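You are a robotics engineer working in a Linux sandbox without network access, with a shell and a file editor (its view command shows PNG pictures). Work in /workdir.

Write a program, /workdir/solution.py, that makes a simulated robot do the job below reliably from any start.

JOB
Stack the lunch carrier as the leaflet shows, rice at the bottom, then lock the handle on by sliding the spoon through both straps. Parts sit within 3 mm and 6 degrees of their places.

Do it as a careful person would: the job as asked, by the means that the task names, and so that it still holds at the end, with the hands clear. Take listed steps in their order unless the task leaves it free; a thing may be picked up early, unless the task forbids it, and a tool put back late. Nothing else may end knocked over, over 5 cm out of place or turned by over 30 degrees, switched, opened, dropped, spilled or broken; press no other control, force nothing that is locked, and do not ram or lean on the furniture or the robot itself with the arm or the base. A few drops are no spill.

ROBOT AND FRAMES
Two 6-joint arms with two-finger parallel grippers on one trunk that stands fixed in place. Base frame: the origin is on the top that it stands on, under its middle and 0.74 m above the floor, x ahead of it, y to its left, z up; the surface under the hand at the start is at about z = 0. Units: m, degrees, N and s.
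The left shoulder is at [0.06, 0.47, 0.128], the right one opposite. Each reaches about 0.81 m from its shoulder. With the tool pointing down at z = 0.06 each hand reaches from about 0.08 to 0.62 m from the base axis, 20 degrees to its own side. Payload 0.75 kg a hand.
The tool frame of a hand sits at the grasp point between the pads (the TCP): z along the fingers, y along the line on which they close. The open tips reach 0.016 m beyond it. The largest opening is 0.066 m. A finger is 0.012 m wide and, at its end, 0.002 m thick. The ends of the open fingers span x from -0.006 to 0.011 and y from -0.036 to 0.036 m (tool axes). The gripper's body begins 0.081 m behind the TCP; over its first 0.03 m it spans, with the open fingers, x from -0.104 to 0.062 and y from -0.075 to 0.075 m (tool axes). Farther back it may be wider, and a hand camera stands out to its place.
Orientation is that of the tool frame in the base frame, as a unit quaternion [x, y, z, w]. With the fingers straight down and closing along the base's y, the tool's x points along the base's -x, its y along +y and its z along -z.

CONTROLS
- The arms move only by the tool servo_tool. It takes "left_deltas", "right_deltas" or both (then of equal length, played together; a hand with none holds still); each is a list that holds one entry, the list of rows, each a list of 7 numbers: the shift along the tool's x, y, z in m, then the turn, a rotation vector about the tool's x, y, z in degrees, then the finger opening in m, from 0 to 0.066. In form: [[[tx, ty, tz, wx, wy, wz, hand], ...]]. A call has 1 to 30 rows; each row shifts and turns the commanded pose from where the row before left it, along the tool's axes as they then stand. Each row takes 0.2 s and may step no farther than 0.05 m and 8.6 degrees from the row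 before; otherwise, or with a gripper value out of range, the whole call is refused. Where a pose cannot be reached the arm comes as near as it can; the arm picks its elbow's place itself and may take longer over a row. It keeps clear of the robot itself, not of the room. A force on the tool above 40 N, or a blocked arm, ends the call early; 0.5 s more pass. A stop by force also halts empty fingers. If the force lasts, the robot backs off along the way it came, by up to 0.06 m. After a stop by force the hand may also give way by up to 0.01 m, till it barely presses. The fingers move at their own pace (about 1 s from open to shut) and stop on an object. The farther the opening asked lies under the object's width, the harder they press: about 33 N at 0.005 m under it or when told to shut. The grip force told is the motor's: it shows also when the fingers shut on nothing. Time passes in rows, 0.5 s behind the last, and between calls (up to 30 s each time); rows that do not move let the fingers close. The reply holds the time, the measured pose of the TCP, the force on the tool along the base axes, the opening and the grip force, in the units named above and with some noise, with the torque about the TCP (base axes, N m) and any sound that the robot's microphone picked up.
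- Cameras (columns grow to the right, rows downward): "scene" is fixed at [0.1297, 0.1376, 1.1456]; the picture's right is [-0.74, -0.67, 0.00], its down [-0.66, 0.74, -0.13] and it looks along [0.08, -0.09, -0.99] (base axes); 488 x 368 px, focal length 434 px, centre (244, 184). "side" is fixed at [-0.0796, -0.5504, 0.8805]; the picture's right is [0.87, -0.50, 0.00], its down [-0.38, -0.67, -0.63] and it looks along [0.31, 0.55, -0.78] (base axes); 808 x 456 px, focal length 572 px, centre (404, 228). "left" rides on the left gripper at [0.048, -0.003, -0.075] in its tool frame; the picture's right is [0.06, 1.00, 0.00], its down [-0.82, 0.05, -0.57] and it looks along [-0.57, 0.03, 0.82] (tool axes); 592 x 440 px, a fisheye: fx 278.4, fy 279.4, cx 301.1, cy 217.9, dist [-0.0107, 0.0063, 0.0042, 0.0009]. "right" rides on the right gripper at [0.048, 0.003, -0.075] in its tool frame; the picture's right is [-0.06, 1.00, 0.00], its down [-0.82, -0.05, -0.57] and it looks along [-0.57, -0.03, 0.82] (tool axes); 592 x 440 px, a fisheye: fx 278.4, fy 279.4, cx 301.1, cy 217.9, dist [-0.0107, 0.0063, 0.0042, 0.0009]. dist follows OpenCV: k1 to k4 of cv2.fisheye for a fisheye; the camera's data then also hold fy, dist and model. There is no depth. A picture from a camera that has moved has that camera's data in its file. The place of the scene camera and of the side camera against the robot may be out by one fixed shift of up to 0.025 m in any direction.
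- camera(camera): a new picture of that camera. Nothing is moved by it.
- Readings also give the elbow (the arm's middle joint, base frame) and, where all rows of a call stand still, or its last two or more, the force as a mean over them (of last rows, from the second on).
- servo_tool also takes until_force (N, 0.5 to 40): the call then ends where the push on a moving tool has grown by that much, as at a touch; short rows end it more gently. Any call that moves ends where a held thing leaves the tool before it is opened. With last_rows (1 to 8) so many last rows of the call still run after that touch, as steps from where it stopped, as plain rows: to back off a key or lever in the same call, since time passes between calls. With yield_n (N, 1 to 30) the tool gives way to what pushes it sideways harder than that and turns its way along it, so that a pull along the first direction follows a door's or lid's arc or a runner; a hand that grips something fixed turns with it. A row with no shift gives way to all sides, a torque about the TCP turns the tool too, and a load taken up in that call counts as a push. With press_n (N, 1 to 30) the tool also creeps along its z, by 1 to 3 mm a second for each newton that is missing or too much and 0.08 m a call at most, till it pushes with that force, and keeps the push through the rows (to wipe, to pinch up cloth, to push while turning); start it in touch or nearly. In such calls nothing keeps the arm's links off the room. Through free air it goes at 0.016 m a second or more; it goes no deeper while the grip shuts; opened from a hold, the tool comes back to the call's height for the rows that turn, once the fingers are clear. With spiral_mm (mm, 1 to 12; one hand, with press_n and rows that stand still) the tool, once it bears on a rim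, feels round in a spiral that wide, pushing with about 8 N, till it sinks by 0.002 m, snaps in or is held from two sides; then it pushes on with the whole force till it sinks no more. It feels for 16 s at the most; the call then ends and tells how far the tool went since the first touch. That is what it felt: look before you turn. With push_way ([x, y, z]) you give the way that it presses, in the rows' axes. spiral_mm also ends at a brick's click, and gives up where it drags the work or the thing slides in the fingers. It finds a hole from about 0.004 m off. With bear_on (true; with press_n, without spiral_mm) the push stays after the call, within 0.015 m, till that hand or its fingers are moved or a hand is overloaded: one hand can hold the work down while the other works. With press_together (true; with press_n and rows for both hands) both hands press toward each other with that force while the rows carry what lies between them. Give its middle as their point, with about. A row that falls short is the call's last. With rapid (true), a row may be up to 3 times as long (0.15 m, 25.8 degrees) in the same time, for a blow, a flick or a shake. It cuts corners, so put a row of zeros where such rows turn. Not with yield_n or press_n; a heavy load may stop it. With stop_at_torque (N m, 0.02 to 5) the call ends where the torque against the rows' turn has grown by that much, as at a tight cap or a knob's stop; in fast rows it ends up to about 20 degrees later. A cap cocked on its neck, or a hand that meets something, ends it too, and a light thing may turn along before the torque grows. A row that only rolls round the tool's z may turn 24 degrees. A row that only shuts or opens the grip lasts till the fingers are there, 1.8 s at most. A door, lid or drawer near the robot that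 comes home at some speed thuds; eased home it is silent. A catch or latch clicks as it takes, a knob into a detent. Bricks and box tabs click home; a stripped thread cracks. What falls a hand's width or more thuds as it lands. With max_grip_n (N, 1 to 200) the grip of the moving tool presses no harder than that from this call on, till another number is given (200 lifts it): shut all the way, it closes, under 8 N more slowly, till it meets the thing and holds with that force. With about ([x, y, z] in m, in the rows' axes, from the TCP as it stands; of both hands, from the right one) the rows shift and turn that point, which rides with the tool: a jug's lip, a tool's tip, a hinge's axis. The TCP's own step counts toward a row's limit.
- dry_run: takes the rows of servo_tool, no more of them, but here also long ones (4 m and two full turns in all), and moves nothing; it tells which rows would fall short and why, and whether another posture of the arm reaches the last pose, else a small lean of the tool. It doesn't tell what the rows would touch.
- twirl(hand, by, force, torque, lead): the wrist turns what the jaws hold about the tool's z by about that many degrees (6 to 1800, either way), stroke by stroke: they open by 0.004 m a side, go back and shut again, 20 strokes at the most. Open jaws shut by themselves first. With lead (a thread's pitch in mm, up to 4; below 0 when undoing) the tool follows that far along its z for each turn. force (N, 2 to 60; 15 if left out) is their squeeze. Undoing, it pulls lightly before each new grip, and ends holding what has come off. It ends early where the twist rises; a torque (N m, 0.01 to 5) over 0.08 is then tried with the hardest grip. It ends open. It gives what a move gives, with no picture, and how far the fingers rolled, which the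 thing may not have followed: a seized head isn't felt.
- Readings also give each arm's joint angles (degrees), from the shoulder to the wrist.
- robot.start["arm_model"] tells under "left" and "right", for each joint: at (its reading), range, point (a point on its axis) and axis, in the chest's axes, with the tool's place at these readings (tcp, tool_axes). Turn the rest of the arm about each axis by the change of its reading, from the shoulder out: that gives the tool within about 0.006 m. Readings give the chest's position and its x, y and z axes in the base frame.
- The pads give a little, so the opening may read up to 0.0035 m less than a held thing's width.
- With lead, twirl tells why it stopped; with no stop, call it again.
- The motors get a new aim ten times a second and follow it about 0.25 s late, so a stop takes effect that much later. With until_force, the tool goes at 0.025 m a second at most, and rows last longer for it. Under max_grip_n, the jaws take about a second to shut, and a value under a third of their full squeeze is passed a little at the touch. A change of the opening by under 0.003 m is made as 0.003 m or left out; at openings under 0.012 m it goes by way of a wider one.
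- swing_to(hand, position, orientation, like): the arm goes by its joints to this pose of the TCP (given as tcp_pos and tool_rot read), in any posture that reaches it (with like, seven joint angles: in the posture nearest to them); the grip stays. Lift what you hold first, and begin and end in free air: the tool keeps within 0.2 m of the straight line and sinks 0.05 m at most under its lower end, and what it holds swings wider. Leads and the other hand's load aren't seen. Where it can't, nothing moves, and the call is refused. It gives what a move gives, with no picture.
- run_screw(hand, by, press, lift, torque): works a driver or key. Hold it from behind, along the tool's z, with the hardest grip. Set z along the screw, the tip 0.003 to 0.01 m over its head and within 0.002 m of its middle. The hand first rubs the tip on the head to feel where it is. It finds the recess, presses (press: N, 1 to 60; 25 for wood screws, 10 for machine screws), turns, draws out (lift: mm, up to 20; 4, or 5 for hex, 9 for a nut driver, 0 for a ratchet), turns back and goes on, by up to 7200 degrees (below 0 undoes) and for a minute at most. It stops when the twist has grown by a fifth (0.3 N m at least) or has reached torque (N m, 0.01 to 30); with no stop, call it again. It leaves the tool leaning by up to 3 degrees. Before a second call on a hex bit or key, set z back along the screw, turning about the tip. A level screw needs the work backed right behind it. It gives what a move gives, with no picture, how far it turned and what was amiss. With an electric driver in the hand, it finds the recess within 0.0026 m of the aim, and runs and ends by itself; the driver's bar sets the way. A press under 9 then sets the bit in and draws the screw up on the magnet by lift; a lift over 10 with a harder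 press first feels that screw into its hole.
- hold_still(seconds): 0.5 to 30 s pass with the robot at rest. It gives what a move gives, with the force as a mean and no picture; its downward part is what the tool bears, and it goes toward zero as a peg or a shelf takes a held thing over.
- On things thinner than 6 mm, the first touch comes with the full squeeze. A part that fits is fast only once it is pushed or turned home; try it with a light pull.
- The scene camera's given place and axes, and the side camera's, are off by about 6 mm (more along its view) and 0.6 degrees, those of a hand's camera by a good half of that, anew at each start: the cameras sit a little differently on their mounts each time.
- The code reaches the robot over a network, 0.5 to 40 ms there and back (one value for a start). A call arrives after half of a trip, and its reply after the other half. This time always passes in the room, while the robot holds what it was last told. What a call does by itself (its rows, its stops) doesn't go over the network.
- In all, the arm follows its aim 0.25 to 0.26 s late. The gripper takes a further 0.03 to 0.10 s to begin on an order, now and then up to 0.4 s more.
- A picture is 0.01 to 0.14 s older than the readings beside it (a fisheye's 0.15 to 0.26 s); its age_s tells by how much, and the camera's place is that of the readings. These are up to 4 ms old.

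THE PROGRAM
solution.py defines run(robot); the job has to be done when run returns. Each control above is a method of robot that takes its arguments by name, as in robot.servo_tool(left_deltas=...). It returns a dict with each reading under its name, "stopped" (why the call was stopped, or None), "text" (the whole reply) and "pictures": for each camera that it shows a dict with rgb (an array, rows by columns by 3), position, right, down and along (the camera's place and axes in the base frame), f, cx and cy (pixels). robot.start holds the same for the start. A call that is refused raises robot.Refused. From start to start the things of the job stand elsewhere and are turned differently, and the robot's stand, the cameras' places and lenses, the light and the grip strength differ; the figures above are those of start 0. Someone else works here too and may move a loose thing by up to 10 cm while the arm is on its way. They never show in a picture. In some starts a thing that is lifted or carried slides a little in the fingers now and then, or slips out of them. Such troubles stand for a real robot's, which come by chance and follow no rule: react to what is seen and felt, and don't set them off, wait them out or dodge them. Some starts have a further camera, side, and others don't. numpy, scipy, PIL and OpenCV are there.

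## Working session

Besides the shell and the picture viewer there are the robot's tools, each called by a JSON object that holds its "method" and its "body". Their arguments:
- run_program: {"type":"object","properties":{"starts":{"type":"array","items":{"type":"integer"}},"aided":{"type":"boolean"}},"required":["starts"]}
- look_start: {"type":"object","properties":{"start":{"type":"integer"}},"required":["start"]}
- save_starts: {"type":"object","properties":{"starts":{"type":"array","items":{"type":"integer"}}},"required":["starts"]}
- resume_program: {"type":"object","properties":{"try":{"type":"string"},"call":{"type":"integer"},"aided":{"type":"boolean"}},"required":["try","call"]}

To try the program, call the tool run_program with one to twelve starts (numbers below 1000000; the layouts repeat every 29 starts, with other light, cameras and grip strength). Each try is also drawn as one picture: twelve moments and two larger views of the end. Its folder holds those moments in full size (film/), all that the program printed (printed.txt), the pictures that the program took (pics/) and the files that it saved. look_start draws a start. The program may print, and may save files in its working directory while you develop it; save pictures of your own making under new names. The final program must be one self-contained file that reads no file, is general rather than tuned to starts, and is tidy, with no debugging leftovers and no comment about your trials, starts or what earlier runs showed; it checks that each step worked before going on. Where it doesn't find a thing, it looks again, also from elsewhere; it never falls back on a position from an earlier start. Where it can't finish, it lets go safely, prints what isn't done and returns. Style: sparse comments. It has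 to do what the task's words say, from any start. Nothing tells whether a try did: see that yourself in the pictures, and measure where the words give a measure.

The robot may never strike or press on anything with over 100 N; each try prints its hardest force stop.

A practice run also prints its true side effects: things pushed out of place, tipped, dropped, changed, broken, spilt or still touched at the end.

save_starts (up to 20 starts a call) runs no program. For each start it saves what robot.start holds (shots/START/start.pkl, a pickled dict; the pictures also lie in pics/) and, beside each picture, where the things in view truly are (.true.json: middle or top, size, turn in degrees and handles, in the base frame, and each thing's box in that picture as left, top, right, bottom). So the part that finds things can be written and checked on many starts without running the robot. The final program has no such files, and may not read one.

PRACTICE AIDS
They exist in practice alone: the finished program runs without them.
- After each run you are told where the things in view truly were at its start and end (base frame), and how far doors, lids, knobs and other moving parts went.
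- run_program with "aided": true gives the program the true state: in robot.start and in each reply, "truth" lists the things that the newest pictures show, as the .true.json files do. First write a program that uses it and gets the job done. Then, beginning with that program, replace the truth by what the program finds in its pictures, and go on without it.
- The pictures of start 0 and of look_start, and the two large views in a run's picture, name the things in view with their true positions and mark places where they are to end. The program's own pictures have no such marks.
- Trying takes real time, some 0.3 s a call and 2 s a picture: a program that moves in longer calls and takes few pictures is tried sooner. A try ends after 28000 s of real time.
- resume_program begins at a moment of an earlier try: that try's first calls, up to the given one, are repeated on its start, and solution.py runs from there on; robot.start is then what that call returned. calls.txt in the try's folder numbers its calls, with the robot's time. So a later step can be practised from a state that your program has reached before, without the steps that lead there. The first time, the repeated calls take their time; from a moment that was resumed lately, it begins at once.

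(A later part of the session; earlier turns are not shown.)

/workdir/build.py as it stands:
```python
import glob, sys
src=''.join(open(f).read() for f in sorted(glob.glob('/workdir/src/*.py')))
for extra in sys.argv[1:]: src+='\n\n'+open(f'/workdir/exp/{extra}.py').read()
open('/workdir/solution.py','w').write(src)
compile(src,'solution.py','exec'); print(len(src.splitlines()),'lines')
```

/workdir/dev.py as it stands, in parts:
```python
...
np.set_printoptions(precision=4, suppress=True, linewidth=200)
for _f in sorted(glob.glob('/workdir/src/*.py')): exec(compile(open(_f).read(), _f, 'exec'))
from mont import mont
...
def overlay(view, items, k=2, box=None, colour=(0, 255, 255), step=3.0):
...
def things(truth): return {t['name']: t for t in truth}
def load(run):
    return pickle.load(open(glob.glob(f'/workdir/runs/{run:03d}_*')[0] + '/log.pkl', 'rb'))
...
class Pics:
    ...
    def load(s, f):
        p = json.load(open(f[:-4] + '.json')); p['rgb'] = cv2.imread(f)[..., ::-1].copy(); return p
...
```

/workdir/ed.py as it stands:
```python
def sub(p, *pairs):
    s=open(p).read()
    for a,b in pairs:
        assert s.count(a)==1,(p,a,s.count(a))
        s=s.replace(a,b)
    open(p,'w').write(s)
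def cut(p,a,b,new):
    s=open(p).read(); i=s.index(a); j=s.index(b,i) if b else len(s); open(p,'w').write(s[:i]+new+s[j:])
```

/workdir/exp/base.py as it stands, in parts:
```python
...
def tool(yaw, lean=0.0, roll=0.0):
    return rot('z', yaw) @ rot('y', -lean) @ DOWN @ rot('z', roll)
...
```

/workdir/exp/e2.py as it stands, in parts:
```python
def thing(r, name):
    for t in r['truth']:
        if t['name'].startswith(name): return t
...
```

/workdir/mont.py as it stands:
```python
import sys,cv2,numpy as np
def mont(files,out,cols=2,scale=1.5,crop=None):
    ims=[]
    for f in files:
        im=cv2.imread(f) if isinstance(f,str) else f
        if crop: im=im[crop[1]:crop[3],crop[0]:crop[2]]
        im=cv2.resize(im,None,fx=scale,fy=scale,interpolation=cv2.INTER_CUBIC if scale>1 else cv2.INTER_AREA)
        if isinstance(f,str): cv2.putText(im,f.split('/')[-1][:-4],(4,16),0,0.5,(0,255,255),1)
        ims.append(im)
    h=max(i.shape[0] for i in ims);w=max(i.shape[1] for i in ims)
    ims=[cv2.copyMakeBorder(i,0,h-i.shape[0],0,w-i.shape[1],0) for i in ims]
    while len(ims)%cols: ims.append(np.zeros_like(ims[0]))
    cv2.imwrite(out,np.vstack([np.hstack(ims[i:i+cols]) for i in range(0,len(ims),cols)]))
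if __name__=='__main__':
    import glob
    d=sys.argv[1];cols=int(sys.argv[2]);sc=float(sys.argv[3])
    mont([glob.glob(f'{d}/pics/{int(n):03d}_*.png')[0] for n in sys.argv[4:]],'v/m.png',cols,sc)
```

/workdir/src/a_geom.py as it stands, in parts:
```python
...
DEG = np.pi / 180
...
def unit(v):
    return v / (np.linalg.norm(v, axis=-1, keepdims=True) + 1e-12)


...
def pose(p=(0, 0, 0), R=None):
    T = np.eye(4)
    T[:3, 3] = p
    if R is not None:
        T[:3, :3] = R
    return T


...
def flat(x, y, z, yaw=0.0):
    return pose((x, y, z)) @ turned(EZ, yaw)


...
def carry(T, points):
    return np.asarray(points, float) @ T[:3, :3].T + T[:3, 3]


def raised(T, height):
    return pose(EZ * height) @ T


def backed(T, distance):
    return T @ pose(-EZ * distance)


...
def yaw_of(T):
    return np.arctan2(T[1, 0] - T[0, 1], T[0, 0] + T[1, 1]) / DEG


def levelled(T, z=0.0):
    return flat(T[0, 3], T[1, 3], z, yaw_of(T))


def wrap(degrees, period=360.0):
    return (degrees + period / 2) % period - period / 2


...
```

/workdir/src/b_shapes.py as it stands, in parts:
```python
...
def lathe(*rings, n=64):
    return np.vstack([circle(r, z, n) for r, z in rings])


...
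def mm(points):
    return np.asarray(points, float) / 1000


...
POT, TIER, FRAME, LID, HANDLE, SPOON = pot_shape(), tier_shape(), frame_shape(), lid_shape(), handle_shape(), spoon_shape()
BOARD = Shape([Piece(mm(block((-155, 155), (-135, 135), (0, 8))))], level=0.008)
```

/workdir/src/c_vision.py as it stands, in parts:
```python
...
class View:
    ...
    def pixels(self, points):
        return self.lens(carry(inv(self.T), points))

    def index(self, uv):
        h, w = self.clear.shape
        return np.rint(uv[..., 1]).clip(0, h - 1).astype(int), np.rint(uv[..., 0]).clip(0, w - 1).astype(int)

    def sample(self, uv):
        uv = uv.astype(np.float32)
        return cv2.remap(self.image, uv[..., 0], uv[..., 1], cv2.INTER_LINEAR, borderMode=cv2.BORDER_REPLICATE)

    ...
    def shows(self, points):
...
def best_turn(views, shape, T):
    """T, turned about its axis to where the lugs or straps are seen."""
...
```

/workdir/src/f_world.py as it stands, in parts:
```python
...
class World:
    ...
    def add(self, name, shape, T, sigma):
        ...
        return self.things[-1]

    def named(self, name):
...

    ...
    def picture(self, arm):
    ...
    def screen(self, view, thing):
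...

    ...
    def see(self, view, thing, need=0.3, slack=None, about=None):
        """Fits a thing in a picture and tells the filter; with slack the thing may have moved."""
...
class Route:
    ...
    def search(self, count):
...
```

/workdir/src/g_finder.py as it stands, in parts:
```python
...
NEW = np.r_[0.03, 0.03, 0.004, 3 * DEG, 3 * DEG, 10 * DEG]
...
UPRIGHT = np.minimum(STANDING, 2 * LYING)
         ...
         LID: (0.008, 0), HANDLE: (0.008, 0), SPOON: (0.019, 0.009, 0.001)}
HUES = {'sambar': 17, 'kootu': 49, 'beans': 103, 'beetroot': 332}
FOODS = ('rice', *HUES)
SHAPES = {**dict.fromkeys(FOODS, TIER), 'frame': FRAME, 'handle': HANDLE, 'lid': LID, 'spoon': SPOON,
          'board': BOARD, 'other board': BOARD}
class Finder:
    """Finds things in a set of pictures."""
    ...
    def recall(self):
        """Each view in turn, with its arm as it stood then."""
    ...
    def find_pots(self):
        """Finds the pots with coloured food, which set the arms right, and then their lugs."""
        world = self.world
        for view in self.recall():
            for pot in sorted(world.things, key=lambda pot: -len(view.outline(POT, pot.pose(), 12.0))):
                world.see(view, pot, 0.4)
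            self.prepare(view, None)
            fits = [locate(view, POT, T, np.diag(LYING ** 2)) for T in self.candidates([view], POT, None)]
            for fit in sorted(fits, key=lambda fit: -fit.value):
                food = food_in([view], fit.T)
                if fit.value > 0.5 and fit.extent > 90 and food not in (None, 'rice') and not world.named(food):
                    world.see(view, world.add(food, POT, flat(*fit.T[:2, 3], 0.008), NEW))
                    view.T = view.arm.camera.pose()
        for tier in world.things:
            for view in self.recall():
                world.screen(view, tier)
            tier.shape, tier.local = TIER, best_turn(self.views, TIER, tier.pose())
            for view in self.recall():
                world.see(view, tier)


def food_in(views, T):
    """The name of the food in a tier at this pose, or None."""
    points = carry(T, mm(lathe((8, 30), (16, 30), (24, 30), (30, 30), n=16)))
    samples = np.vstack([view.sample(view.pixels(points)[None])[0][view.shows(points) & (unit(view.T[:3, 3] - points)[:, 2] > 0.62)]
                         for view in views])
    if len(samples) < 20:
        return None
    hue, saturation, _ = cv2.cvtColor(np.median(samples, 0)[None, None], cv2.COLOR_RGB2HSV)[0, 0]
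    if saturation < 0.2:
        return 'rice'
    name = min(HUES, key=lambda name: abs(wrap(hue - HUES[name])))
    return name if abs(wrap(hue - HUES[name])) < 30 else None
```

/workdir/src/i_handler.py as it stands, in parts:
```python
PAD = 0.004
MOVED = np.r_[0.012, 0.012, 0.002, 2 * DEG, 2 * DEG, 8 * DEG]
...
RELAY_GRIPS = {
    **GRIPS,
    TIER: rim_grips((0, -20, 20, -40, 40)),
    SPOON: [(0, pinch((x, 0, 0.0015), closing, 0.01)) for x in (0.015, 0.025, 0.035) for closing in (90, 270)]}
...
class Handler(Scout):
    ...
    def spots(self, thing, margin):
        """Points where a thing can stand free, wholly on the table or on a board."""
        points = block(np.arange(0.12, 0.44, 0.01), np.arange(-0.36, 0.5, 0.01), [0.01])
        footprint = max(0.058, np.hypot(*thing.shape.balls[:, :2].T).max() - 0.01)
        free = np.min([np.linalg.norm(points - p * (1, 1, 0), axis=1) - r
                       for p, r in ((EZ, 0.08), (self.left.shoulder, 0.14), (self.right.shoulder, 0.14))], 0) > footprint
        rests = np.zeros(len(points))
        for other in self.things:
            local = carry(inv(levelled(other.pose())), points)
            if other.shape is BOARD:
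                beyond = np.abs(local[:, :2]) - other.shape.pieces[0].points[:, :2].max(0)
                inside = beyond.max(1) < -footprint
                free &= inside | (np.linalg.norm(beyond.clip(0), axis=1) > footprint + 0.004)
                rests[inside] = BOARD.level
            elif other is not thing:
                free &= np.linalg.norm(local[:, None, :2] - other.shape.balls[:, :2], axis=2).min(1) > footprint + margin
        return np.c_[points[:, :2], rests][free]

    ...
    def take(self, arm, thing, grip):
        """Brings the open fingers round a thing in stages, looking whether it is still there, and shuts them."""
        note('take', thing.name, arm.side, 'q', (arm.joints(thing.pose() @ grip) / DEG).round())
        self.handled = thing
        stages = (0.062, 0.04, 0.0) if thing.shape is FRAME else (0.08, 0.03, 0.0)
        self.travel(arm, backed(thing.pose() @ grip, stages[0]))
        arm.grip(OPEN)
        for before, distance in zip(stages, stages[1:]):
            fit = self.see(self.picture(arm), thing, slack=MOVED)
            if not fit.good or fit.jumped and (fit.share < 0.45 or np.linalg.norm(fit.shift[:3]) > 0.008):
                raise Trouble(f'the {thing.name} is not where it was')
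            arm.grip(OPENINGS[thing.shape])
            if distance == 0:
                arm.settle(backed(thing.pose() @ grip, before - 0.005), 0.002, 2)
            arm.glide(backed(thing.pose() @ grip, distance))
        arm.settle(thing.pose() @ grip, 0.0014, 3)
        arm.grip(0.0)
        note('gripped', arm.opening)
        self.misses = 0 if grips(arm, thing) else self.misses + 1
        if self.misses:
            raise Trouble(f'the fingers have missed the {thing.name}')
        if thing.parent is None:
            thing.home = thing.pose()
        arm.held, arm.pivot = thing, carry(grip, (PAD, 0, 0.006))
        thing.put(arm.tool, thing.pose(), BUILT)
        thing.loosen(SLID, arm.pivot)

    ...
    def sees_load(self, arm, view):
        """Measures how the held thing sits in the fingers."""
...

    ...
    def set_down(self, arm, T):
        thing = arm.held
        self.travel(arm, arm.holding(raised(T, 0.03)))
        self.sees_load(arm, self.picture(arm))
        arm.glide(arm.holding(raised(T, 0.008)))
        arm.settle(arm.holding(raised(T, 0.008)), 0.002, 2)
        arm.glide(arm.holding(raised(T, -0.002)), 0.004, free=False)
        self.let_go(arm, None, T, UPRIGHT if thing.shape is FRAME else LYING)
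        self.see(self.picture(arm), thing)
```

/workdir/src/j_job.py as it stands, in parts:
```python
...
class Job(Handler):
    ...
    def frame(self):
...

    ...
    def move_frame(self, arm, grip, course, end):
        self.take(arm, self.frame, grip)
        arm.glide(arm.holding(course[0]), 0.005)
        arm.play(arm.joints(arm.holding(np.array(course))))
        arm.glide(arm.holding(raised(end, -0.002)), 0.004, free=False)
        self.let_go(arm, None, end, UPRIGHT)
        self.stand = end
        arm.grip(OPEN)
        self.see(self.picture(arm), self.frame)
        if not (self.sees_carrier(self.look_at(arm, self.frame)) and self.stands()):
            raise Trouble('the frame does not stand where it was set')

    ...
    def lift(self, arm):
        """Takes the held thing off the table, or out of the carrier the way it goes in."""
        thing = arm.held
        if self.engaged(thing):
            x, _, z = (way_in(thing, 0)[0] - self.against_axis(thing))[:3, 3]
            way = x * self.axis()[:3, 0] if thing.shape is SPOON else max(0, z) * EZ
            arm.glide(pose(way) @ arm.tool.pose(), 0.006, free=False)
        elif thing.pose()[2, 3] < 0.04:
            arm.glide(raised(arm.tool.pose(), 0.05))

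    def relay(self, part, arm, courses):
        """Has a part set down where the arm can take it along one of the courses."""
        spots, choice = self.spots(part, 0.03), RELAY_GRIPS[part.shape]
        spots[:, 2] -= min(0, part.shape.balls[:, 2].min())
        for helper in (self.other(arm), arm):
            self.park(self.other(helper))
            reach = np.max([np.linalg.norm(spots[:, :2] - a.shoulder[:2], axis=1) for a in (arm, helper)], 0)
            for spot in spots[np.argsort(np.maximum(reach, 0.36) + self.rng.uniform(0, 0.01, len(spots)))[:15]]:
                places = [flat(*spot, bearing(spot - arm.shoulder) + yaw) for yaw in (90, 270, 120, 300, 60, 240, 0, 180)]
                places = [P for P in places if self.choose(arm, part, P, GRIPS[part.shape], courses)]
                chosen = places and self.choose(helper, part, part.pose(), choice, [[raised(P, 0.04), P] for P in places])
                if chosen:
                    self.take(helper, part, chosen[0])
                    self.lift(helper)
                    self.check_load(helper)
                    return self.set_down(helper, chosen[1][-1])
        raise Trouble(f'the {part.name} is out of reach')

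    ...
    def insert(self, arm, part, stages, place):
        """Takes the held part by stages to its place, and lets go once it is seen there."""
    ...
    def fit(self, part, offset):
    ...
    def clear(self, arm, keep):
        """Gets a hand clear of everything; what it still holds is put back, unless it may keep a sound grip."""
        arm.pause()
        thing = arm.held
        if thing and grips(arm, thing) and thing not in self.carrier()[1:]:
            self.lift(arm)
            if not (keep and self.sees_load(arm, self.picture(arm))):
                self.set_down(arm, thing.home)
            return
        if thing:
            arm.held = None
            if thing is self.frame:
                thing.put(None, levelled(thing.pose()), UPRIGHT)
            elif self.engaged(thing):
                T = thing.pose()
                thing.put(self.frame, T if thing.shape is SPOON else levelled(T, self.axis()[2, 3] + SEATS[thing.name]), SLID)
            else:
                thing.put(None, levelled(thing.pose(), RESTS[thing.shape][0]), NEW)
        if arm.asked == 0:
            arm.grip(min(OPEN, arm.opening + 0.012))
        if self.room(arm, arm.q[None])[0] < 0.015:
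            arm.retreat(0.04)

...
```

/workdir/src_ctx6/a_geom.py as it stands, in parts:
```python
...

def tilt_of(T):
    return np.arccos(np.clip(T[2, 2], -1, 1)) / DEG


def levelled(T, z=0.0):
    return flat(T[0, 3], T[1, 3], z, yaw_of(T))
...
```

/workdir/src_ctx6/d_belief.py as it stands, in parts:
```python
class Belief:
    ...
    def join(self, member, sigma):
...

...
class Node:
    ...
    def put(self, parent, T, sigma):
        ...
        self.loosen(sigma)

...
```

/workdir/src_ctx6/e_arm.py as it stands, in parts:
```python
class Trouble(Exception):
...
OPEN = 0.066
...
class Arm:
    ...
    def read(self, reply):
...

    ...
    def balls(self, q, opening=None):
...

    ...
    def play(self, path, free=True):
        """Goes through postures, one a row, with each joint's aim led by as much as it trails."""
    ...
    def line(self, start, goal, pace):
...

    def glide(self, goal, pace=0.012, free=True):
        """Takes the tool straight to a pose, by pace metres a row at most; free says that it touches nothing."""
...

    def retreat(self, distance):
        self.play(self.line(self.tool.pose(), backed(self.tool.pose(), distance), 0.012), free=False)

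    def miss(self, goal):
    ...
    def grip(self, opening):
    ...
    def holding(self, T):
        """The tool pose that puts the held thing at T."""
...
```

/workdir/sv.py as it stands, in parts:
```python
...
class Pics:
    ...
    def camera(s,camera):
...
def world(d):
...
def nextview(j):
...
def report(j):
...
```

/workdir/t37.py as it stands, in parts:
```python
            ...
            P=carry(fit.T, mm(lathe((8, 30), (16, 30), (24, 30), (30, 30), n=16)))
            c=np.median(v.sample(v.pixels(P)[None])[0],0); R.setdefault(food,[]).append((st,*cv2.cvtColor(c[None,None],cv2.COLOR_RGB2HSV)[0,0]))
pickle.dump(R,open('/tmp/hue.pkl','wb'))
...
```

```bash
cd /workdir && cat > /tmp/e5.py <<'EOF'
import sys; sys.path.insert(0,'/workdir')
from ed import *
sub('src/g_finder.py',
("""HUES = {'sambar': 17, 'kootu': 49, 'beans': 103, 'beetroot': 332}
FOODS = ('rice', *HUES)
""","""# The leaflet's order from the bottom up, with each food's hue, saturation and brightness, and how much these vary.
FOODS = {'rice': ((50, 0.1, 225), (45, 0.055, 40)),
         'sambar': ((19, 0.62, 210), (5, 0.14, 45)),
         'kootu': ((48, 0.55, 215), (6, 0.12, 40)),
         'beans': ((98, 0.4, 145), (14, 0.13, 40)),
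         'beetroot': ((344, 0.45, 98), (9, 0.13, 35))}
"""),
("""                food = food_in([view], fit.T)
                if fit.value > 0.5 and fit.extent > 90 and food not in (None, 'rice') and not world.named(food):
                    world.see(view, world.add(food, POT, flat(*fit.T[:2, 3], 0.008), NEW))
                    view.T = view.arm.camera.pose()
        for tier in world.things:
            for view in self.recall():
                world.screen(view, tier)
            tier.shape, tier.local = TIER, best_turn(self.views, TIER, tier.pose())
""","""                if fit.value > 0.5 and fit.extent > 90 and food_in([view], fit.T) not in (None, 'rice'):
                    world.see(view, world.add('pot', POT, flat(*fit.T[:2, 3], 0.008), NEW))
                    view.T = view.arm.camera.pose()
        for tier in list(world.things):
            for view in self.recall():
                world.screen(view, tier)
            food = food_in(self.views, tier.pose())
            if food in (None, 'rice') or world.named(food):
                world.things.remove(tier)
                continue
            tier.name, tier.shape, tier.local = food, TIER, best_turn(self.views, TIER, tier.pose())
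"""))
cut('src/g_finder.py','def food_in(',None,'''def food_in(views, T):
    """The name of the food in a tier at this pose as the steepest views show it, or None."""
    points = carry(T, mm(lathe((8, 30), (16, 30), (24, 30), (30, 30), n=16)))
    colours = np.vstack([view.sample(view.pixels(points)[None])[0] for view in views])
    steep = np.hstack([unit(view.T[:3, 3] - points)[:, 2] * view.shows(points) for view in views])
    colours = colours[steep > max(0.62, np.sort(steep)[-30] - 0.1)]
    if len(colours) < 20:
        return None
    hsv = cv2.cvtColor(np.median(colours, 0)[None, None], cv2.COLOR_RGB2HSV)[0, 0]
    unlike = {name: np.linalg.norm(np.r_[wrap(hsv[0] - usual[0]), hsv[1:] - usual[1:]] / sigma)
              for name, (usual, sigma) in FOODS.items()}
    name = min(unlike, key=unlike.get)
    return name if unlike[name] < 5 else None
''')
EOF
python /tmp/e5.py; cat > t38.py <<'EOF'
from dev import *
R=pickle.load(open('/tmp/hue.pkl','rb'))
for k,v in R.items():
    out=[]
    for st,*hsv in v:
        if st<.62: continue
        hsv=np.array(hsv); u={name: np.linalg.norm(np.r_[wrap(hsv[0] - usual[0]), hsv[1:] - usual[1:]] / sigma) for name, (usual, sigma) in FOODS.items()}
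        o=min((n for n in u if n!=k),key=u.get); out.append((round(u[o]-u[k],1),round(u[k],1),o,round(st,2)))
    print(k,[tuple(map(str,o)) for o in sorted(out)[:4]],max(o[1] for o in out))
EOF
export OMP_NUM_THREADS=1 OPENBLAS_NUM_THREADS=1; python t38.py; python sv.py 021_start2904 | tail -1; python build.py rec log
```

```text
rice [('1.3', '1.9', 'kootu', '0.92'), ('1.5', '1.6', 'beans', '0.93'), ('1.5', '1.8', 'kootu', '0.97'), ('1.6', '1.5', 'beans', '0.89')] 2.3
kootu [('1.2', '2.2', 'rice', '0.79'), ('1.3', '2.2', 'rice', '0.79'), ('2.0', '2.0', 'beans', '0.97'), ('2.2', '1.3', 'beans', '0.8')] 2.2
sambar [('1.0', '2.7', 'rice', '0.99'), ('2.3', '1.6', 'beetroot', '0.99'), ('2.5', '2.2', 'kootu', '0.98'), ('2.6', '2.2', 'beetroot', '0.98')] 2.7
beans [('-2.8', '3.8', 'rice', '0.63'), ('-2.5', '3.7', 'rice', '0.62'), ('-0.3', '2.4', 'rice', '0.9'), ('-0.3', '2.8', 'rice', '0.96')] 3.8
beetroot [('1.1', '2.3', 'rice', '0.69'), ('1.9', '2.2', 'rice', '0.84'), ('2.1', '1.9', 'rice', '0.77'), ('2.5', '1.6', 'rice', '0.96')] 2.3
 bean 2/0 koot 4/1 beet 1/2 samb 3/0
1826 lines
```

```bash
cd /workdir && python - <<'EOF'
s=open('t37.py').read()
s=s[:s.index("            c=np.median")]+"            R.setdefault(food,[]).append((d,st,v.sample(v.pixels(P)[None])[0]))\npickle.dump(R,open('/tmp/raw.pkl','wb'))\n"
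open('t37b.py','w').write(s)
EOF
export OMP_NUM_THREADS=1 OPENBLAS_NUM_THREADS=1; python t37b.py; cat > t38.py <<'EOF'
from dev import *
R=pickle.load(open('/tmp/raw.pkl','rb'))
def hsv(c): return cv2.cvtColor(np.float32(c)[None,None],cv2.COLOR_RGB2HSV)[0,0]
for mode in ('median','q25'):
  print(mode)
  for k,v in R.items():
    out=[];H=[]
    for d,st,c in v:
        if st<.66: continue
        h=hsv(np.median(c,0) if mode=='median' else np.percentile(c,25,0)); H.append(h)
        u={name: np.linalg.norm(np.r_[wrap(h[0] - usual[0]), h[1:] - usual[1:]] / sigma) for name, (usual, sigma) in FOODS.items()}
        o=min((n for n in u if n!=k),key=u.get); out.append((round(u[o]-u[k],1),o))
    H=np.array(H); H[:,0]=FOODS[k][0][0]+wrap(H[:,0]-FOODS[k][0][0])
    print(' ',k,' '.join(f'{a}{b}' for a,b in sorted(out)[:4]),np.percentile(H,[0,50,100],0).T.round(2).tolist())
EOF
python t38.py
```

```text
median
  rice 1.3kootu 1.5beans 1.5kootu 1.6beans [[31.4, 49.05, 132.1], [0.0, 0.1, 0.2], [161.22, 230.57, 254.6]]
  kootu 1.2rice 1.3rice 2.0beans 2.2beans [[42.24, 47.69, 57.87], [0.29, 0.55, 0.7], [156.56, 217.73, 254.26]]
  sambar 1.0rice 2.3beetroot 2.5kootu 2.6beetroot [[13.56, 19.04, 21.99], [0.3, 0.65, 0.78], [125.17, 211.95, 254.69]]
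  beans -0.3rice -0.3rice 0.5rice 1.7rice [[84.98, 96.26, 125.62], [0.15, 0.42, 0.55], [90.25, 141.82, 192.29]]
  beetroot 1.1rice 1.9rice 2.1rice 2.5rice [[328.93, 343.8, 361.29], [0.2, 0.43, 0.63], [61.31, 94.2, 159.54]]
q25
  rice 1.1beans 1.3beans 1.3kootu 1.5kootu [[-21.89, 47.31, 125.07], [0.0, 0.1, 0.2], [149.82, 223.02, 254.19]]
  kootu 1.7beans 1.8beans 2.2beans 2.3beans [[41.64, 47.71, 55.66], [0.31, 0.57, 0.7], [146.51, 206.54, 252.65]]
  sambar 2.2beetroot 2.3beetroot 2.3beetroot 2.3rice [[13.91, 18.63, 20.47], [0.35, 0.66, 0.78], [117.31, 200.61, 254.07]]
  beans 0.6rice 1.2rice 1.9rice 2.5rice [[83.14, 95.31, 113.42], [0.2, 0.42, 0.56], [85.7, 133.62, 181.51]]
  beetroot 1.4rice 2.5rice 2.5rice 3.1rice [[329.04, 342.97, 358.19], [0.2, 0.45, 0.64], [57.5, 87.97, 150.66]]
```

```bash
cd /workdir && python - <<'EOF'
from ed import *
sub('src/g_finder.py',("np.median(colours, 0)[None, None]","np.float32([[np.percentile(colours, 25, 0)]])"),
("(50, 0.1, 225)","(47, 0.1, 222)"),("(19, 0.62, 210)","(18, 0.63, 200)"),("(48, 0.55, 215)","(48, 0.55, 205)"),("(98, 0.4, 145)","(97, 0.4, 135)"),("(344, 0.45, 98)","(343, 0.45, 92)"))
EOF
export OMP_NUM_THREADS=1 OPENBLAS_NUM_THREADS=1; python t38.py | tail -5 | cut -c1-60; python sv.py 021_start2904 | tail -1; python build.py rec log
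```

```text
  rice 1.2beans 1.3kootu 1.4beans 1.5kootu [[-21.89, 47.31, 
  kootu 1.8beans 1.9beans 2.4beans 2.4beans [[41.64, 47.71, 
  sambar 2.2rice 2.6beetroot 2.6beetroot 2.7beetroot [[13.91
  beans 0.5rice 1.1rice 1.8rice 2.4rice [[83.14, 95.31, 113.
  beetroot 1.3rice 2.3rice 2.4rice 3.1rice [[329.04, 342.97,
 bean 2/0 koot 4/1 beet 1/2 samb 3/0
1826 lines
```

{"method": "run_program", "body": {"starts": [2900,2904], "aided": true}}

```text
start 2900: the program ran to its end; ended at 224 s after 112 calls; force stops 0; side effects: none; picture: runs/023_start2900/film.png
truly, at the start (base frame, m): carrier frame middle [0.329, 0.071, 0.124], turned 164.0 degrees; rice tier middle [0.426, 0.239, 0.031], turned 81.0 degrees; sambar tier middle [0.259, -0.103, 0.031], turned -88.0 degrees; kootu tier middle [0.222, 0.424, 0.031], turned -69.0 degrees; beans tier middle [0.23, 0.256, 0.031], turned -76.0 degrees; beetroot tier middle [0.488, 0.444, 0.03], turned -153.0 degrees; carrier lid middle [0.235, -0.318, 0.02], turned 113.0 degrees; carrier handle middle [0.372, -0.109, 0.037], turned -88.0 degrees; locking spoon middle [0.444, -0.214, 0.019], turned -88.0 degrees; lunch carrier leaflet middle [0.641, 0.128, 0.133], turned -91.0 degrees; draining board middle [0.334, -0.18, 0.01], turned -88.0 degrees; draining board middle [0.347, 0.343, 0.004], turned -90.0 degrees; draining board middle [0.35, -0.38, -0.176], turned -90.0 degrees
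truly, at the end (base frame, m): carrier frame middle [0.253, 0.026, 0.128], turned -104.0 degrees; rice tier middle [0.252, 0.021, 0.033], turned -104.0 degrees; sambar tier middle [0.259, -0.104, 0.031], turned -87.0 degrees; kootu tier middle [0.222, 0.424, 0.031], turned -69.0 degrees; beans tier middle [0.23, 0.256, 0.031], turned -76.0 degrees; beetroot tier middle [0.488, 0.444, 0.03], turned -153.0 degrees; carrier lid middle [0.235, -0.318, 0.02], turned 113.0 degrees; carrier handle middle [0.372, -0.109, 0.037], turned -88.0 degrees; locking spoon middle [0.444, -0.214, 0.019], turned -88.0 degrees; draining board middle [0.347, 0.343, 0.004], turned -90.0 degrees; draining board middle [0.334, -0.181, 0.01], turned -88.0 degrees; draining board middle [0.35, -0.38, -0.176], turned -90.0 degrees; lunch carrier leaflet middle [0.641, 0.128, 0.133], turned -91.0 degrees
the rice is caught on its way in
the rice is caught on its way in
a pose is out of the left arm's reach
a pose is out of the left arm's reach
a pose is out of the left arm's reach
a pose is out of the left arm's reach
a pose is out of the left arm's reach
a pose is out of the left arm's reach
a pose is out of the left arm's reach
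a pose is out of the left arm's reach
a pose is out of the left arm's reach
not in place: rice, sambar, kootu, beans, beetroot, lid, handle, spoon

start 2904: the program ran to its end; ended at 778 s after 458 calls; force stops 0; side effects: none; picture: runs/023_start2904/film.png
truly, at the start (base frame, m): carrier frame middle [0.31, 0.08, 0.124], turned -90.0 degrees; rice tier middle [0.434, 0.255, 0.031], turned 81.0 degrees; sambar tier middle [0.207, -0.084, 0.03], turned -35.0 degrees; kootu tier middle [0.223, 0.485, 0.031], turned -108.0 degrees; beans tier middle [0.278, 0.294, 0.031], turned -99.0 degrees; beetroot tier middle [0.438, 0.469, 0.031], turned 107.0 degrees; carrier lid middle [0.314, -0.297, 0.02], turned 35.0 degrees; carrier handle middle [0.385, -0.115, 0.037], turned -90.0 degrees; locking spoon middle [0.453, -0.223, 0.019], turned -90.0 degrees; lunch carrier leaflet middle [0.627, 0.074, 0.133], turned -93.0 degrees; draining board middle [0.345, -0.185, 0.01], turned -90.0 degrees; draining board middle [0.332, 0.354, 0.004], turned -90.0 degrees
truly, at the end (base frame, m): carrier frame middle [0.281, 0.038, 0.124], turned -113.0 degrees; rice tier middle [0.281, 0.037, 0.027], turned 67.0 degrees; sambar tier middle [0.281, 0.036, 0.067], turned -113.0 degrees; kootu tier middle [0.282, 0.036, 0.107], turned 67.0 degrees; beans tier middle [0.282, 0.038, 0.147], turned -113.0 degrees; beetroot tier middle [0.282, 0.039, 0.187], turned 67.0 degrees; carrier lid middle [0.282, 0.039, 0.216], turned 145.0 degrees; carrier handle middle [0.281, 0.039, 0.258], turned -113.0 degrees; locking spoon middle [0.271, 0.017, 0.231], turned -113.0 degrees; draining board middle [0.332, 0.354, 0.004], turned -90.0 degrees;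 draining board middle [0.345, -0.185, 0.01], turned -90.0 degrees; lunch carrier leaflet middle [0.627, 0.074, 0.133], turned -93.0 degrees
the right arm stopped in row 7 (right hand): the held thing left the tool; the commanded pose is now the measured one
the carrier is stacked and locked
```

```bash
cd /workdir && sed -n '/surveyed/,$p' runs/023_start2900/log.txt | head -60 | cut -c1-140
```

```text
[20 33s] surveyed
  l#22 frame s0.50 e561 u6 d2.1/0.7
[24 74s] take frame left q [-51.   2.  92. -26.  67.  63.]
  l#26 frame s0.49 e412 u2 d1.6/0.5
  l#29 frame s0.52 e457 u1 d0.5/0.2
[32 88s] gripped 0.0027
  l#40 frame s0.29 e388 u11 d3.4/3.6
  l#42 frame s0.53 e697 u42 d10.2/2.6
[43 109s] take rice left q [-31.  29.  81.   1.  68.  68.]
  l#46 rice s0.66 e343 u7 d3.1/0.6
  l#49 rice s0.55 e385 u4 d1.4/0.5
[52 127s] gripped 0.0032
  l#54 rice s0.54 e385 u0 d1.4/1.5
  r#56 frame s0.47 e588 u10 d2.8/1.1
  l#61 rice s0.66 e384 u1 d0.1/0.3
  r#61 frame s0.47 e585 u3 d1.3/0.5
  r#61 rice s0.10 e7 u0 d0.5/0.1
  l#61 frame s0.40 e134 u7 d5.3/0.9
[61 149s] REL rice est [-0.2,0.7,284.2] y0.0 t0.6 true [1.3,-0.5,286.0] y0 t1 frame t4 err[0.0,-0.0]
  l#64 rice s0.66 e383 u0 d0.1/0.2
  r#64 frame s0.47 e584 u1 d0.8/0.3
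  r#64 rice s0.21 e11 u1 d0.7/0.1
  l#64 frame s0.42 e127 u1 d1.0/0.3
[64 151s] REL rice est [0.5,0.3,280.6] y-0.1 t0.1 true [1.3,-0.5,283.0] y0 t1 frame t4 err[0.0,-0.0]
  l#67 rice s0.58 e374 u7 d6.4/11.0 JUMP
  r#67 frame s0.48 e540 u9 d0.6/0.6
  r#67 rice s0.43 e19 u3 d1.7/0.5
  l#67 frame s0.40 e138 u2 d1.9/0.5
[67 156s] REL rice est [-0.9,2.8,259.4] y1.8 t11.8 true [-1.3,0.5,262.0] y2 t13 frame t3 err[1.0,2.0]
[67 156s] TROUBLE the rice is caught on its way in
  l#70 rice s0.58 e377 u9 d1.5/1.3
  r#73 frame s0.48 e453 u3 d1.6/0.6
  r#75 frame s0.46 e533 u9 d2.4/0.9
  l#79 rice s0.59 e372 u3 d0.7/0.8
  r#79 frame s0.44 e551 u3 d1.0/0.5
  r#79 rice s0.53 e28 u7 d2.9/0.4
  l#79 frame s0.68 e58 u2 d2.2/0.3
[79 168s] REL rice est [0.7,-1.5,281.5] y-0.2 t0.3 true [-0.5,-1.3,282.0] y0 t1 frame t3 err[2.0,1.0]
  l#85 rice s0.59 e370 u1 d0.3/0.4
  r#85 frame s0.45 e551 u2 d0.8/0.4
  r#85 rice s0.61 e32 u1 d0.7/0.0
  l#85 frame s0.66 e55 u0 d0.5/0.1
[85 173s] REL rice est [0.1,0.4,280.2] y-0.4 t0.1 true [-0.4,0.9,280.0] y0 t1 frame t3 err[2.0,1.0]
  l#88 rice s0.58 e377 u14 d8.5/14.7 JUMP
  r#88 frame s0.48 e490 u3 d0.8/0.4
  r#88 rice s0.63 e53 u2 d1.1/0.1
  l#88 frame s0.51 e67 u2 d1.7/0.4
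[88 178s] REL rice est [2.1,0.6,258.2] y1.6 t15.4 true [0.5,1.3,258.0] y0 t17 frame t3 err[2.0,2.0]
[88 178s] TROUBLE the rice is caught on its way in
  l#91 rice s0.58 e365 u6 d1.2/1.0
  r#94 frame s0.46 e486 u5 d1.6/0.8
  r#96 frame s0.53 e536 u10 d4.0/0.9
[97 189s] TROUBLE a pose is out of the left arm's reach
[98 190s] TROUBLE a pose is out of the left arm's reach
[99 190s] TROUBLE a pose is out of the left arm's reach
[100 191s] TROUBLE a pose is out of the left arm's reach
[101 192s] TROUBLE a pose is out of the left arm's reach
[102 193s] TROUBLE a pose is out of the left arm's reach
[103 194s] TROUBLE a pose is out of the left arm's reach
[104 195s] TROUBLE a pose is out of the left arm's reach
```

```bash
cd /workdir && grep "board" runs/023_start2900/log.txt | grep -v " e0 " | cut -c1-100; cat > t39.py <<'EOF'
from sv import *
j=world(sys.argv[1]); F=Finder(j,[nextview(j) for _ in range(8)]); F.find_pots()
for name in ('frame',*SHAPES): j.named(name) or F.search(name)
print(report(j)); [print(t.name,t.pose()[:3,3],yaw_of(t.pose())) for t in j.things if t.shape is BOARD]
ims=[]
for v in F.recall():
    v.screens=[]; ims.append(overlay(v,[(t.shape,t.pose()) for t in j.things if t.shape is BOARD],k=1))
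mont([ims[i] for i in (1,2,4,5)]+[cv2.resize(cv2.imread(f'runs/{sys.argv[1]}/fit_0{k}.jpg'),None,fx=.5,fy=.5,interpolation=cv2.INTER_AREA) for k in (40,42)],'v/m.png',3,.85)
EOF
export OMP_NUM_THREADS=1 OPENBLAS_NUM_THREADS=1; python t39.py 023_start2900
```

```text
[20 33s] search board [0.71,0.59,0.47]
  l#20 board s0.70 e55 u0 d2.5/0.3
  l#20 board s0.61 e69 u1 d1.9/0.2
  l#20 board s0.58 e65 u0 d1.4/0.2
  l#20 board s0.54 e63 u0 d1.2/0.1
  r#20 board s0.75 e130 u3 d2.0/0.2
  r#20 board s0.74 e128 u0 d0.9/0.1
  r#20 board s0.68 e125 u0 d0.3/0.1
  r#20 board s0.75 e159 u1 d1.2/0.2
[20 33s] search other board [0.59,0.39,0.34]
  l#20 other board s0.63 e80 u2 d1.7/0.2
  l#20 other board s0.67 e78 u0 d1.0/0.2
  l#20 other board s0.63 e75 u0 d0.5/0.1
  l#20 other board s0.55 e121 u0 d0.7/0.2
  r#20 other board s0.71 e45 u1 d1.2/0.1
  r#20 other board s0.67 e55 u0 d2.1/0.2
  r#20 other board s0.46 e67 u0 d0.5/0.2
  r#20 other board s0.43 e46 u0 d1.6/0.1
 bean 3/1 koot 4/0 beet 7/0 samb 4/1 fram 3/0 rice 4/1 hand 5/1 lid 5 spoo 6/2
board [ 0.3387 -0.1775 -0.0002] 93.11956513224634
other board [ 0.3452  0.3476 -0.0001] 90.87056642927575
```

View /workdir/v/m.png

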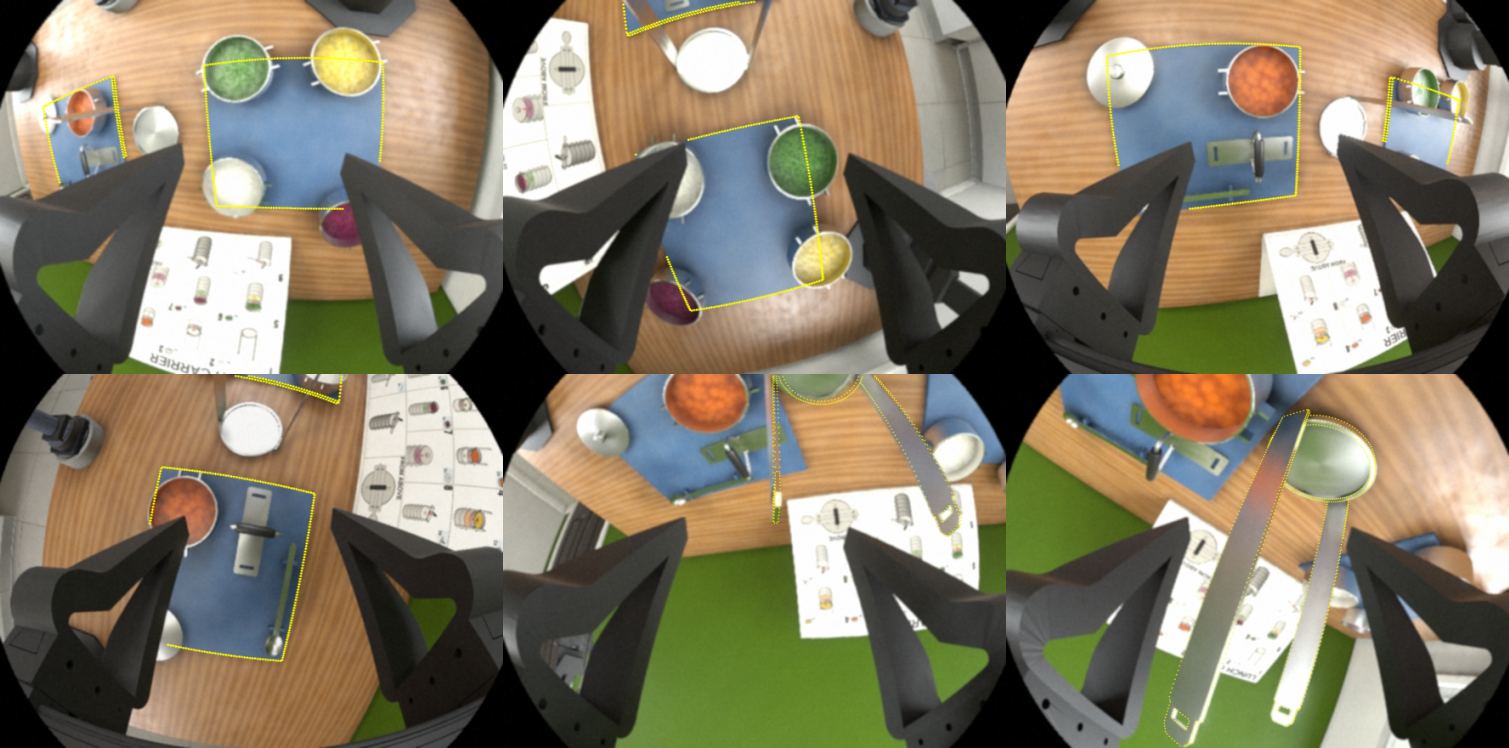

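```bash
cd /workdir && python - <<'EOF'
import glob,re,numpy as np
E=[];J=[];S=[]
for f in glob.glob('runs/01[789]_*/log.txt')+glob.glob('runs/020_*/log.txt'):
    L=open(f).read()
    for m in re.finditer(r'r#\d+ (rice|sambar|kootu|beans|beetroot) s[\d.]+ e(\d+)[^\[]*\[\d+ \d+s\] REL \1 est \[([-\d.,]+)\] y([-\d.]+) t[\d.]+ true \[([-\d.,]+)\]',L):
        e,t=(np.array(eval(m[k])) for k in (3,5))
        if e[2]>270: E.append((int(m[2]),*np.abs(e-t)[:2]))
    m=re.search(r'gripped[^\n]*\n(  l#\d+ frame[^\n]*\n)(  l#\d+ frame[^\n]*)\n',L); S.append(' '.join(m[k].split()[2]+' '+m[k].split()[4]+' '+m[k].split()[5] for k in (1,2)))
E=np.array(E); print(len(E),np.percentile(E[:,0],[5,25,50,75]))
for s in (E[:,0]<25,E[:,0]>=25): print(s.sum(),np.percentile(E[s,1:],[50,95,100],0).round(1).tolist())
print('; '.join(S))
EOF
```

```text
210 [  8.45  34.    53.   115.  ]
34 [[0.5, 0.5], [1.3, 1.8], [1.8, 2.9]]
176 [[0.5, 0.4], [1.5, 1.3], [4.7, 3.2]]
s0.59 u0 d2.7/0.3 s0.62 u6 d3.5/0.2; s0.54 u1 d2.1/0.1 s0.52 u0 d0.4/0.2; s0.46 u1 d3.3/0.3 s0.54 u1 d1.0/0.3; s0.56 u3 d3.3/0.5 s0.58 u1 d1.7/0.2; s0.52 u1 d3.2/0.3 s0.50 u3 d1.5/0.3; s0.62 u7 d2.5/0.8 s0.60 u4 d3.5/0.7; s0.61 u2 d4.4/0.5 s0.62 u0 d0.8/0.2; s0.56 u3 d7.4/0.4 s0.56 u1 d0.9/0.3; s0.56 u0 d1.8/0.4 s0.57 u1 d0.9/0.2; s0.57 u0 d2.6/0.2 s0.53 u4 d2.2/0.4; s0.55 u1 d1.6/0.3 s0.52 u1 d0.9/0.4; s0.53 u2 d4.9/0.3 s0.57 u1 d0.7/0.2; s0.55 u1 d3.8/0.5 s0.54 u6 d2.6/0.5; s0.56 u1 d1.4/0.5 s0.57 u1 d0.9/0.2; s0.60 u7 d7.0/0.4 s0.61 u3 d1.4/0.2; s0.58 u1 d3.8/0.5 s0.60 u1 d1.3/0.2; s0.55 u2 d1.5/0.4 s0.57 u1 d1.4/0.3; s0.57 u0 d0.7/0.3 s0.57 u1 d0.8/0.2; s0.56 u2 d2.2/0.3 s0.58 u2 d1.1/0.4; s0.52 u2 d7.0/0.4 s0.55 u1 d0.7/0.3; s0.61 u1 d2.7/0.0 s0.58 u2 d1.4/0.2; s0.60 u1 d1.3/0.5 s0.57 u3 d1.8/0.4; s0.61 u2 d3.8/0.4 s0.56 u3 d1.8/0.4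; s0.59 u1 d2.8/0.3 s0.58 u1 d1.4/0.3
```

```bash
cd /workdir && cat > /tmp/e6.py <<'EOF'
import sys; sys.path.insert(0,'/workdir')
from ed import *
sub('src/a_geom.py',("def levelled(","def tilt_of(T):\n    return np.arccos(np.clip(T[2, 2], -1, 1)) / DEG\n\n\ndef levelled("))
sub('src/i_handler.py',
("""        footprint = max(0.058, np.hypot(*thing.shape.balls[:, :2].T).max() - 0.01)
""","""        footprint = max(0.058, np.hypot(*thing.shape.balls[:, :2].T).max() - 0.01)
        off_edge = footprint + (0.02 if thing.shape is FRAME else 0.002)
"""),
("""                inside = beyond.max(1) < -footprint
                free &= inside | (np.linalg.norm(beyond.clip(0), axis=1) > footprint + 0.004)
""","""                inside = beyond.max(1) < -off_edge
                free &= inside | (np.linalg.norm(beyond.clip(0), axis=1) > off_edge)
"""),
("        return np.c_[points[:, :2], rests][free]","        return np.c_[points[:, :2], rests - min(0, thing.shape.balls[:, 2].min())][free]"),
("""        arm.held, arm.pivot = thing, carry(grip, (PAD, 0, 0.006))
""","""        arm.held, arm.grasp, arm.pivot = thing, grip, carry(grip, (PAD, 0, 0.006))
"""),
("""        self.see(self.picture(arm), thing)
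""","""        self.see(self.picture(arm), thing)

    def put_back(self, arm):
        \"\"\"Sets the held thing down where it was taken or, if the hand cannot be there, nearby.\"\"\"
        home, spots = arm.held.home, self.spots(arm.held, 0.03)
        spots = spots[np.argsort(np.linalg.norm(spots - home[:3, 3], axis=1))[:300:10]]
        places = [home] + [flat(*spot, yaw_of(home) + turn) for spot in spots for turn in (0, 40, -40, 90, -90)]
        merit = self.merit(arm, [[arm.holding(raised(P, height)) for height in (0.03, 0.015)] for P in places], arm.held)
        self.set_down(arm, places[np.argmax(merit > 0)])
"""))
sub('src/j_job.py',
("""        spots, choice = self.spots(part, 0.03), RELAY_GRIPS[part.shape]
        spots[:, 2] -= min(0, part.shape.balls[:, 2].min())
""","""        spots, choice = self.spots(part, 0.03), RELAY_GRIPS[part.shape]
"""),
("""        self.stand = end
        arm.grip(OPEN)
        self.see(self.picture(arm), self.frame)
""","""        arm.grip(OPEN)
        self.see(self.picture(arm), self.frame, slack=MOVED)
        if tilt_of(self.frame.pose()) > 1.8:
            raise Trouble('the frame does not stand flat')
        self.frame.put(None, levelled(self.frame.pose(), end[2, 3]), UPRIGHT)
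        self.stand = end
"""),
("""        self.take(arm, self.frame, grip)
""","""        self.stand = None
        self.take(arm, self.frame, grip)
"""),
("            arm.glide(pose(way) @ arm.tool.pose(), 0.006, free=False)\n","            arm.withdraw(pose(way) @ arm.tool.pose(), 0.006)\n"),
("""            if not (keep and self.sees_load(arm, self.picture(arm))):
                self.set_down(arm, thing.home)
""","""            if not (self.sees_load(arm, self.picture(arm)) and keep and tilt_of(arm.grasp @ thing.local) < 7):
                self.put_back(arm)
"""))
sub('src/e_arm.py',
("""    def retreat(self, distance):
        self.play(self.line(self.tool.pose(), backed(self.tool.pose(), distance), 0.012), free=False)
""","""    def withdraw(self, goal, pace):
        \"\"\"Takes the tool straight out of a touch, as far toward a pose as it can go.\"\"\"
        self.play(self.line(self.tool.pose(), goal, pace), free=False)

    def retreat(self, distance):
        self.withdraw(backed(self.tool.pose(), distance), 0.012)
"""))
EOF
python /tmp/e6.py; export OMP_NUM_THREADS=1 OPENBLAS_NUM_THREADS=1; ./kall.sh
```

```text
0 ok 8s 28,06  samb:l  
1 ok 8s 28,05  samb:l  
2 ok 9s 28,04  samb:r samb:l koot:l tight13 bean:l beet:l 
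3 ok 8s 28,05  samb:l  
4 ok 9s 28,05  samb:r samb:l  
5 ok 9s 28,05  samb:r samb:l  
6 ok 10s 28,04  samb:r samb:l  
7 ok 8s 27,04  samb:r samb:l  
8 ok 9s 28,05  samb:r samb:l  
9 ok 10s 28,05  samb:r samb:l  
10 ok 8s 28,06  samb:l  
11 ok 10s 28,05  samb:r samb:l  
12 ok 9s 28,06  samb:r samb:l  
13 ok 7s 28,05  samb:l  
14 ok 8s 28,07  samb:l  
15 ok 10s 28,04  samb:r samb:l  
16 ok 8s 24,1   samb:l  
17 ok 8s 28,05  samb:l  
18 ok 8s 27,04  samb:r samb:l  
19 ok 7s 28,05  samb:l  
20 ok 7s 28,08  samb:l  
21 ok 9s 28,05  samb:r samb:l  
22 ok 9s 28,05  samb:l  
23 ok 8s 28,05  samb:r samb:l  
24 ok 9s 28,05  samb:r samb:l  
25 ok 10s 28,05  samb:r samb:l  
26 ok 8s 28,07  samb:r samb:l  
27 ok 9s 28,05  samb:r samb:l  
28 ok 8s 28,05  samb:r samb:l  
```

```bash
cd /workdir && export OMP_NUM_THREADS=1 OPENBLAS_NUM_THREADS=1; (python mc.py $(seq 100 2 157) > /tmp/m1.txt 2>&1 & python mc.py $(seq 101 2 157) > /tmp/m2.txt 2>&1; wait); cat /tmp/m1.txt /tmp/m2.txt | grep -c " ok "; cat /tmp/m1.txt /tmp/m2.txt | grep "FAIL\|TROUBLE" | cut -c1-250; python build.py rec log
```

```text
58
1846 lines
```

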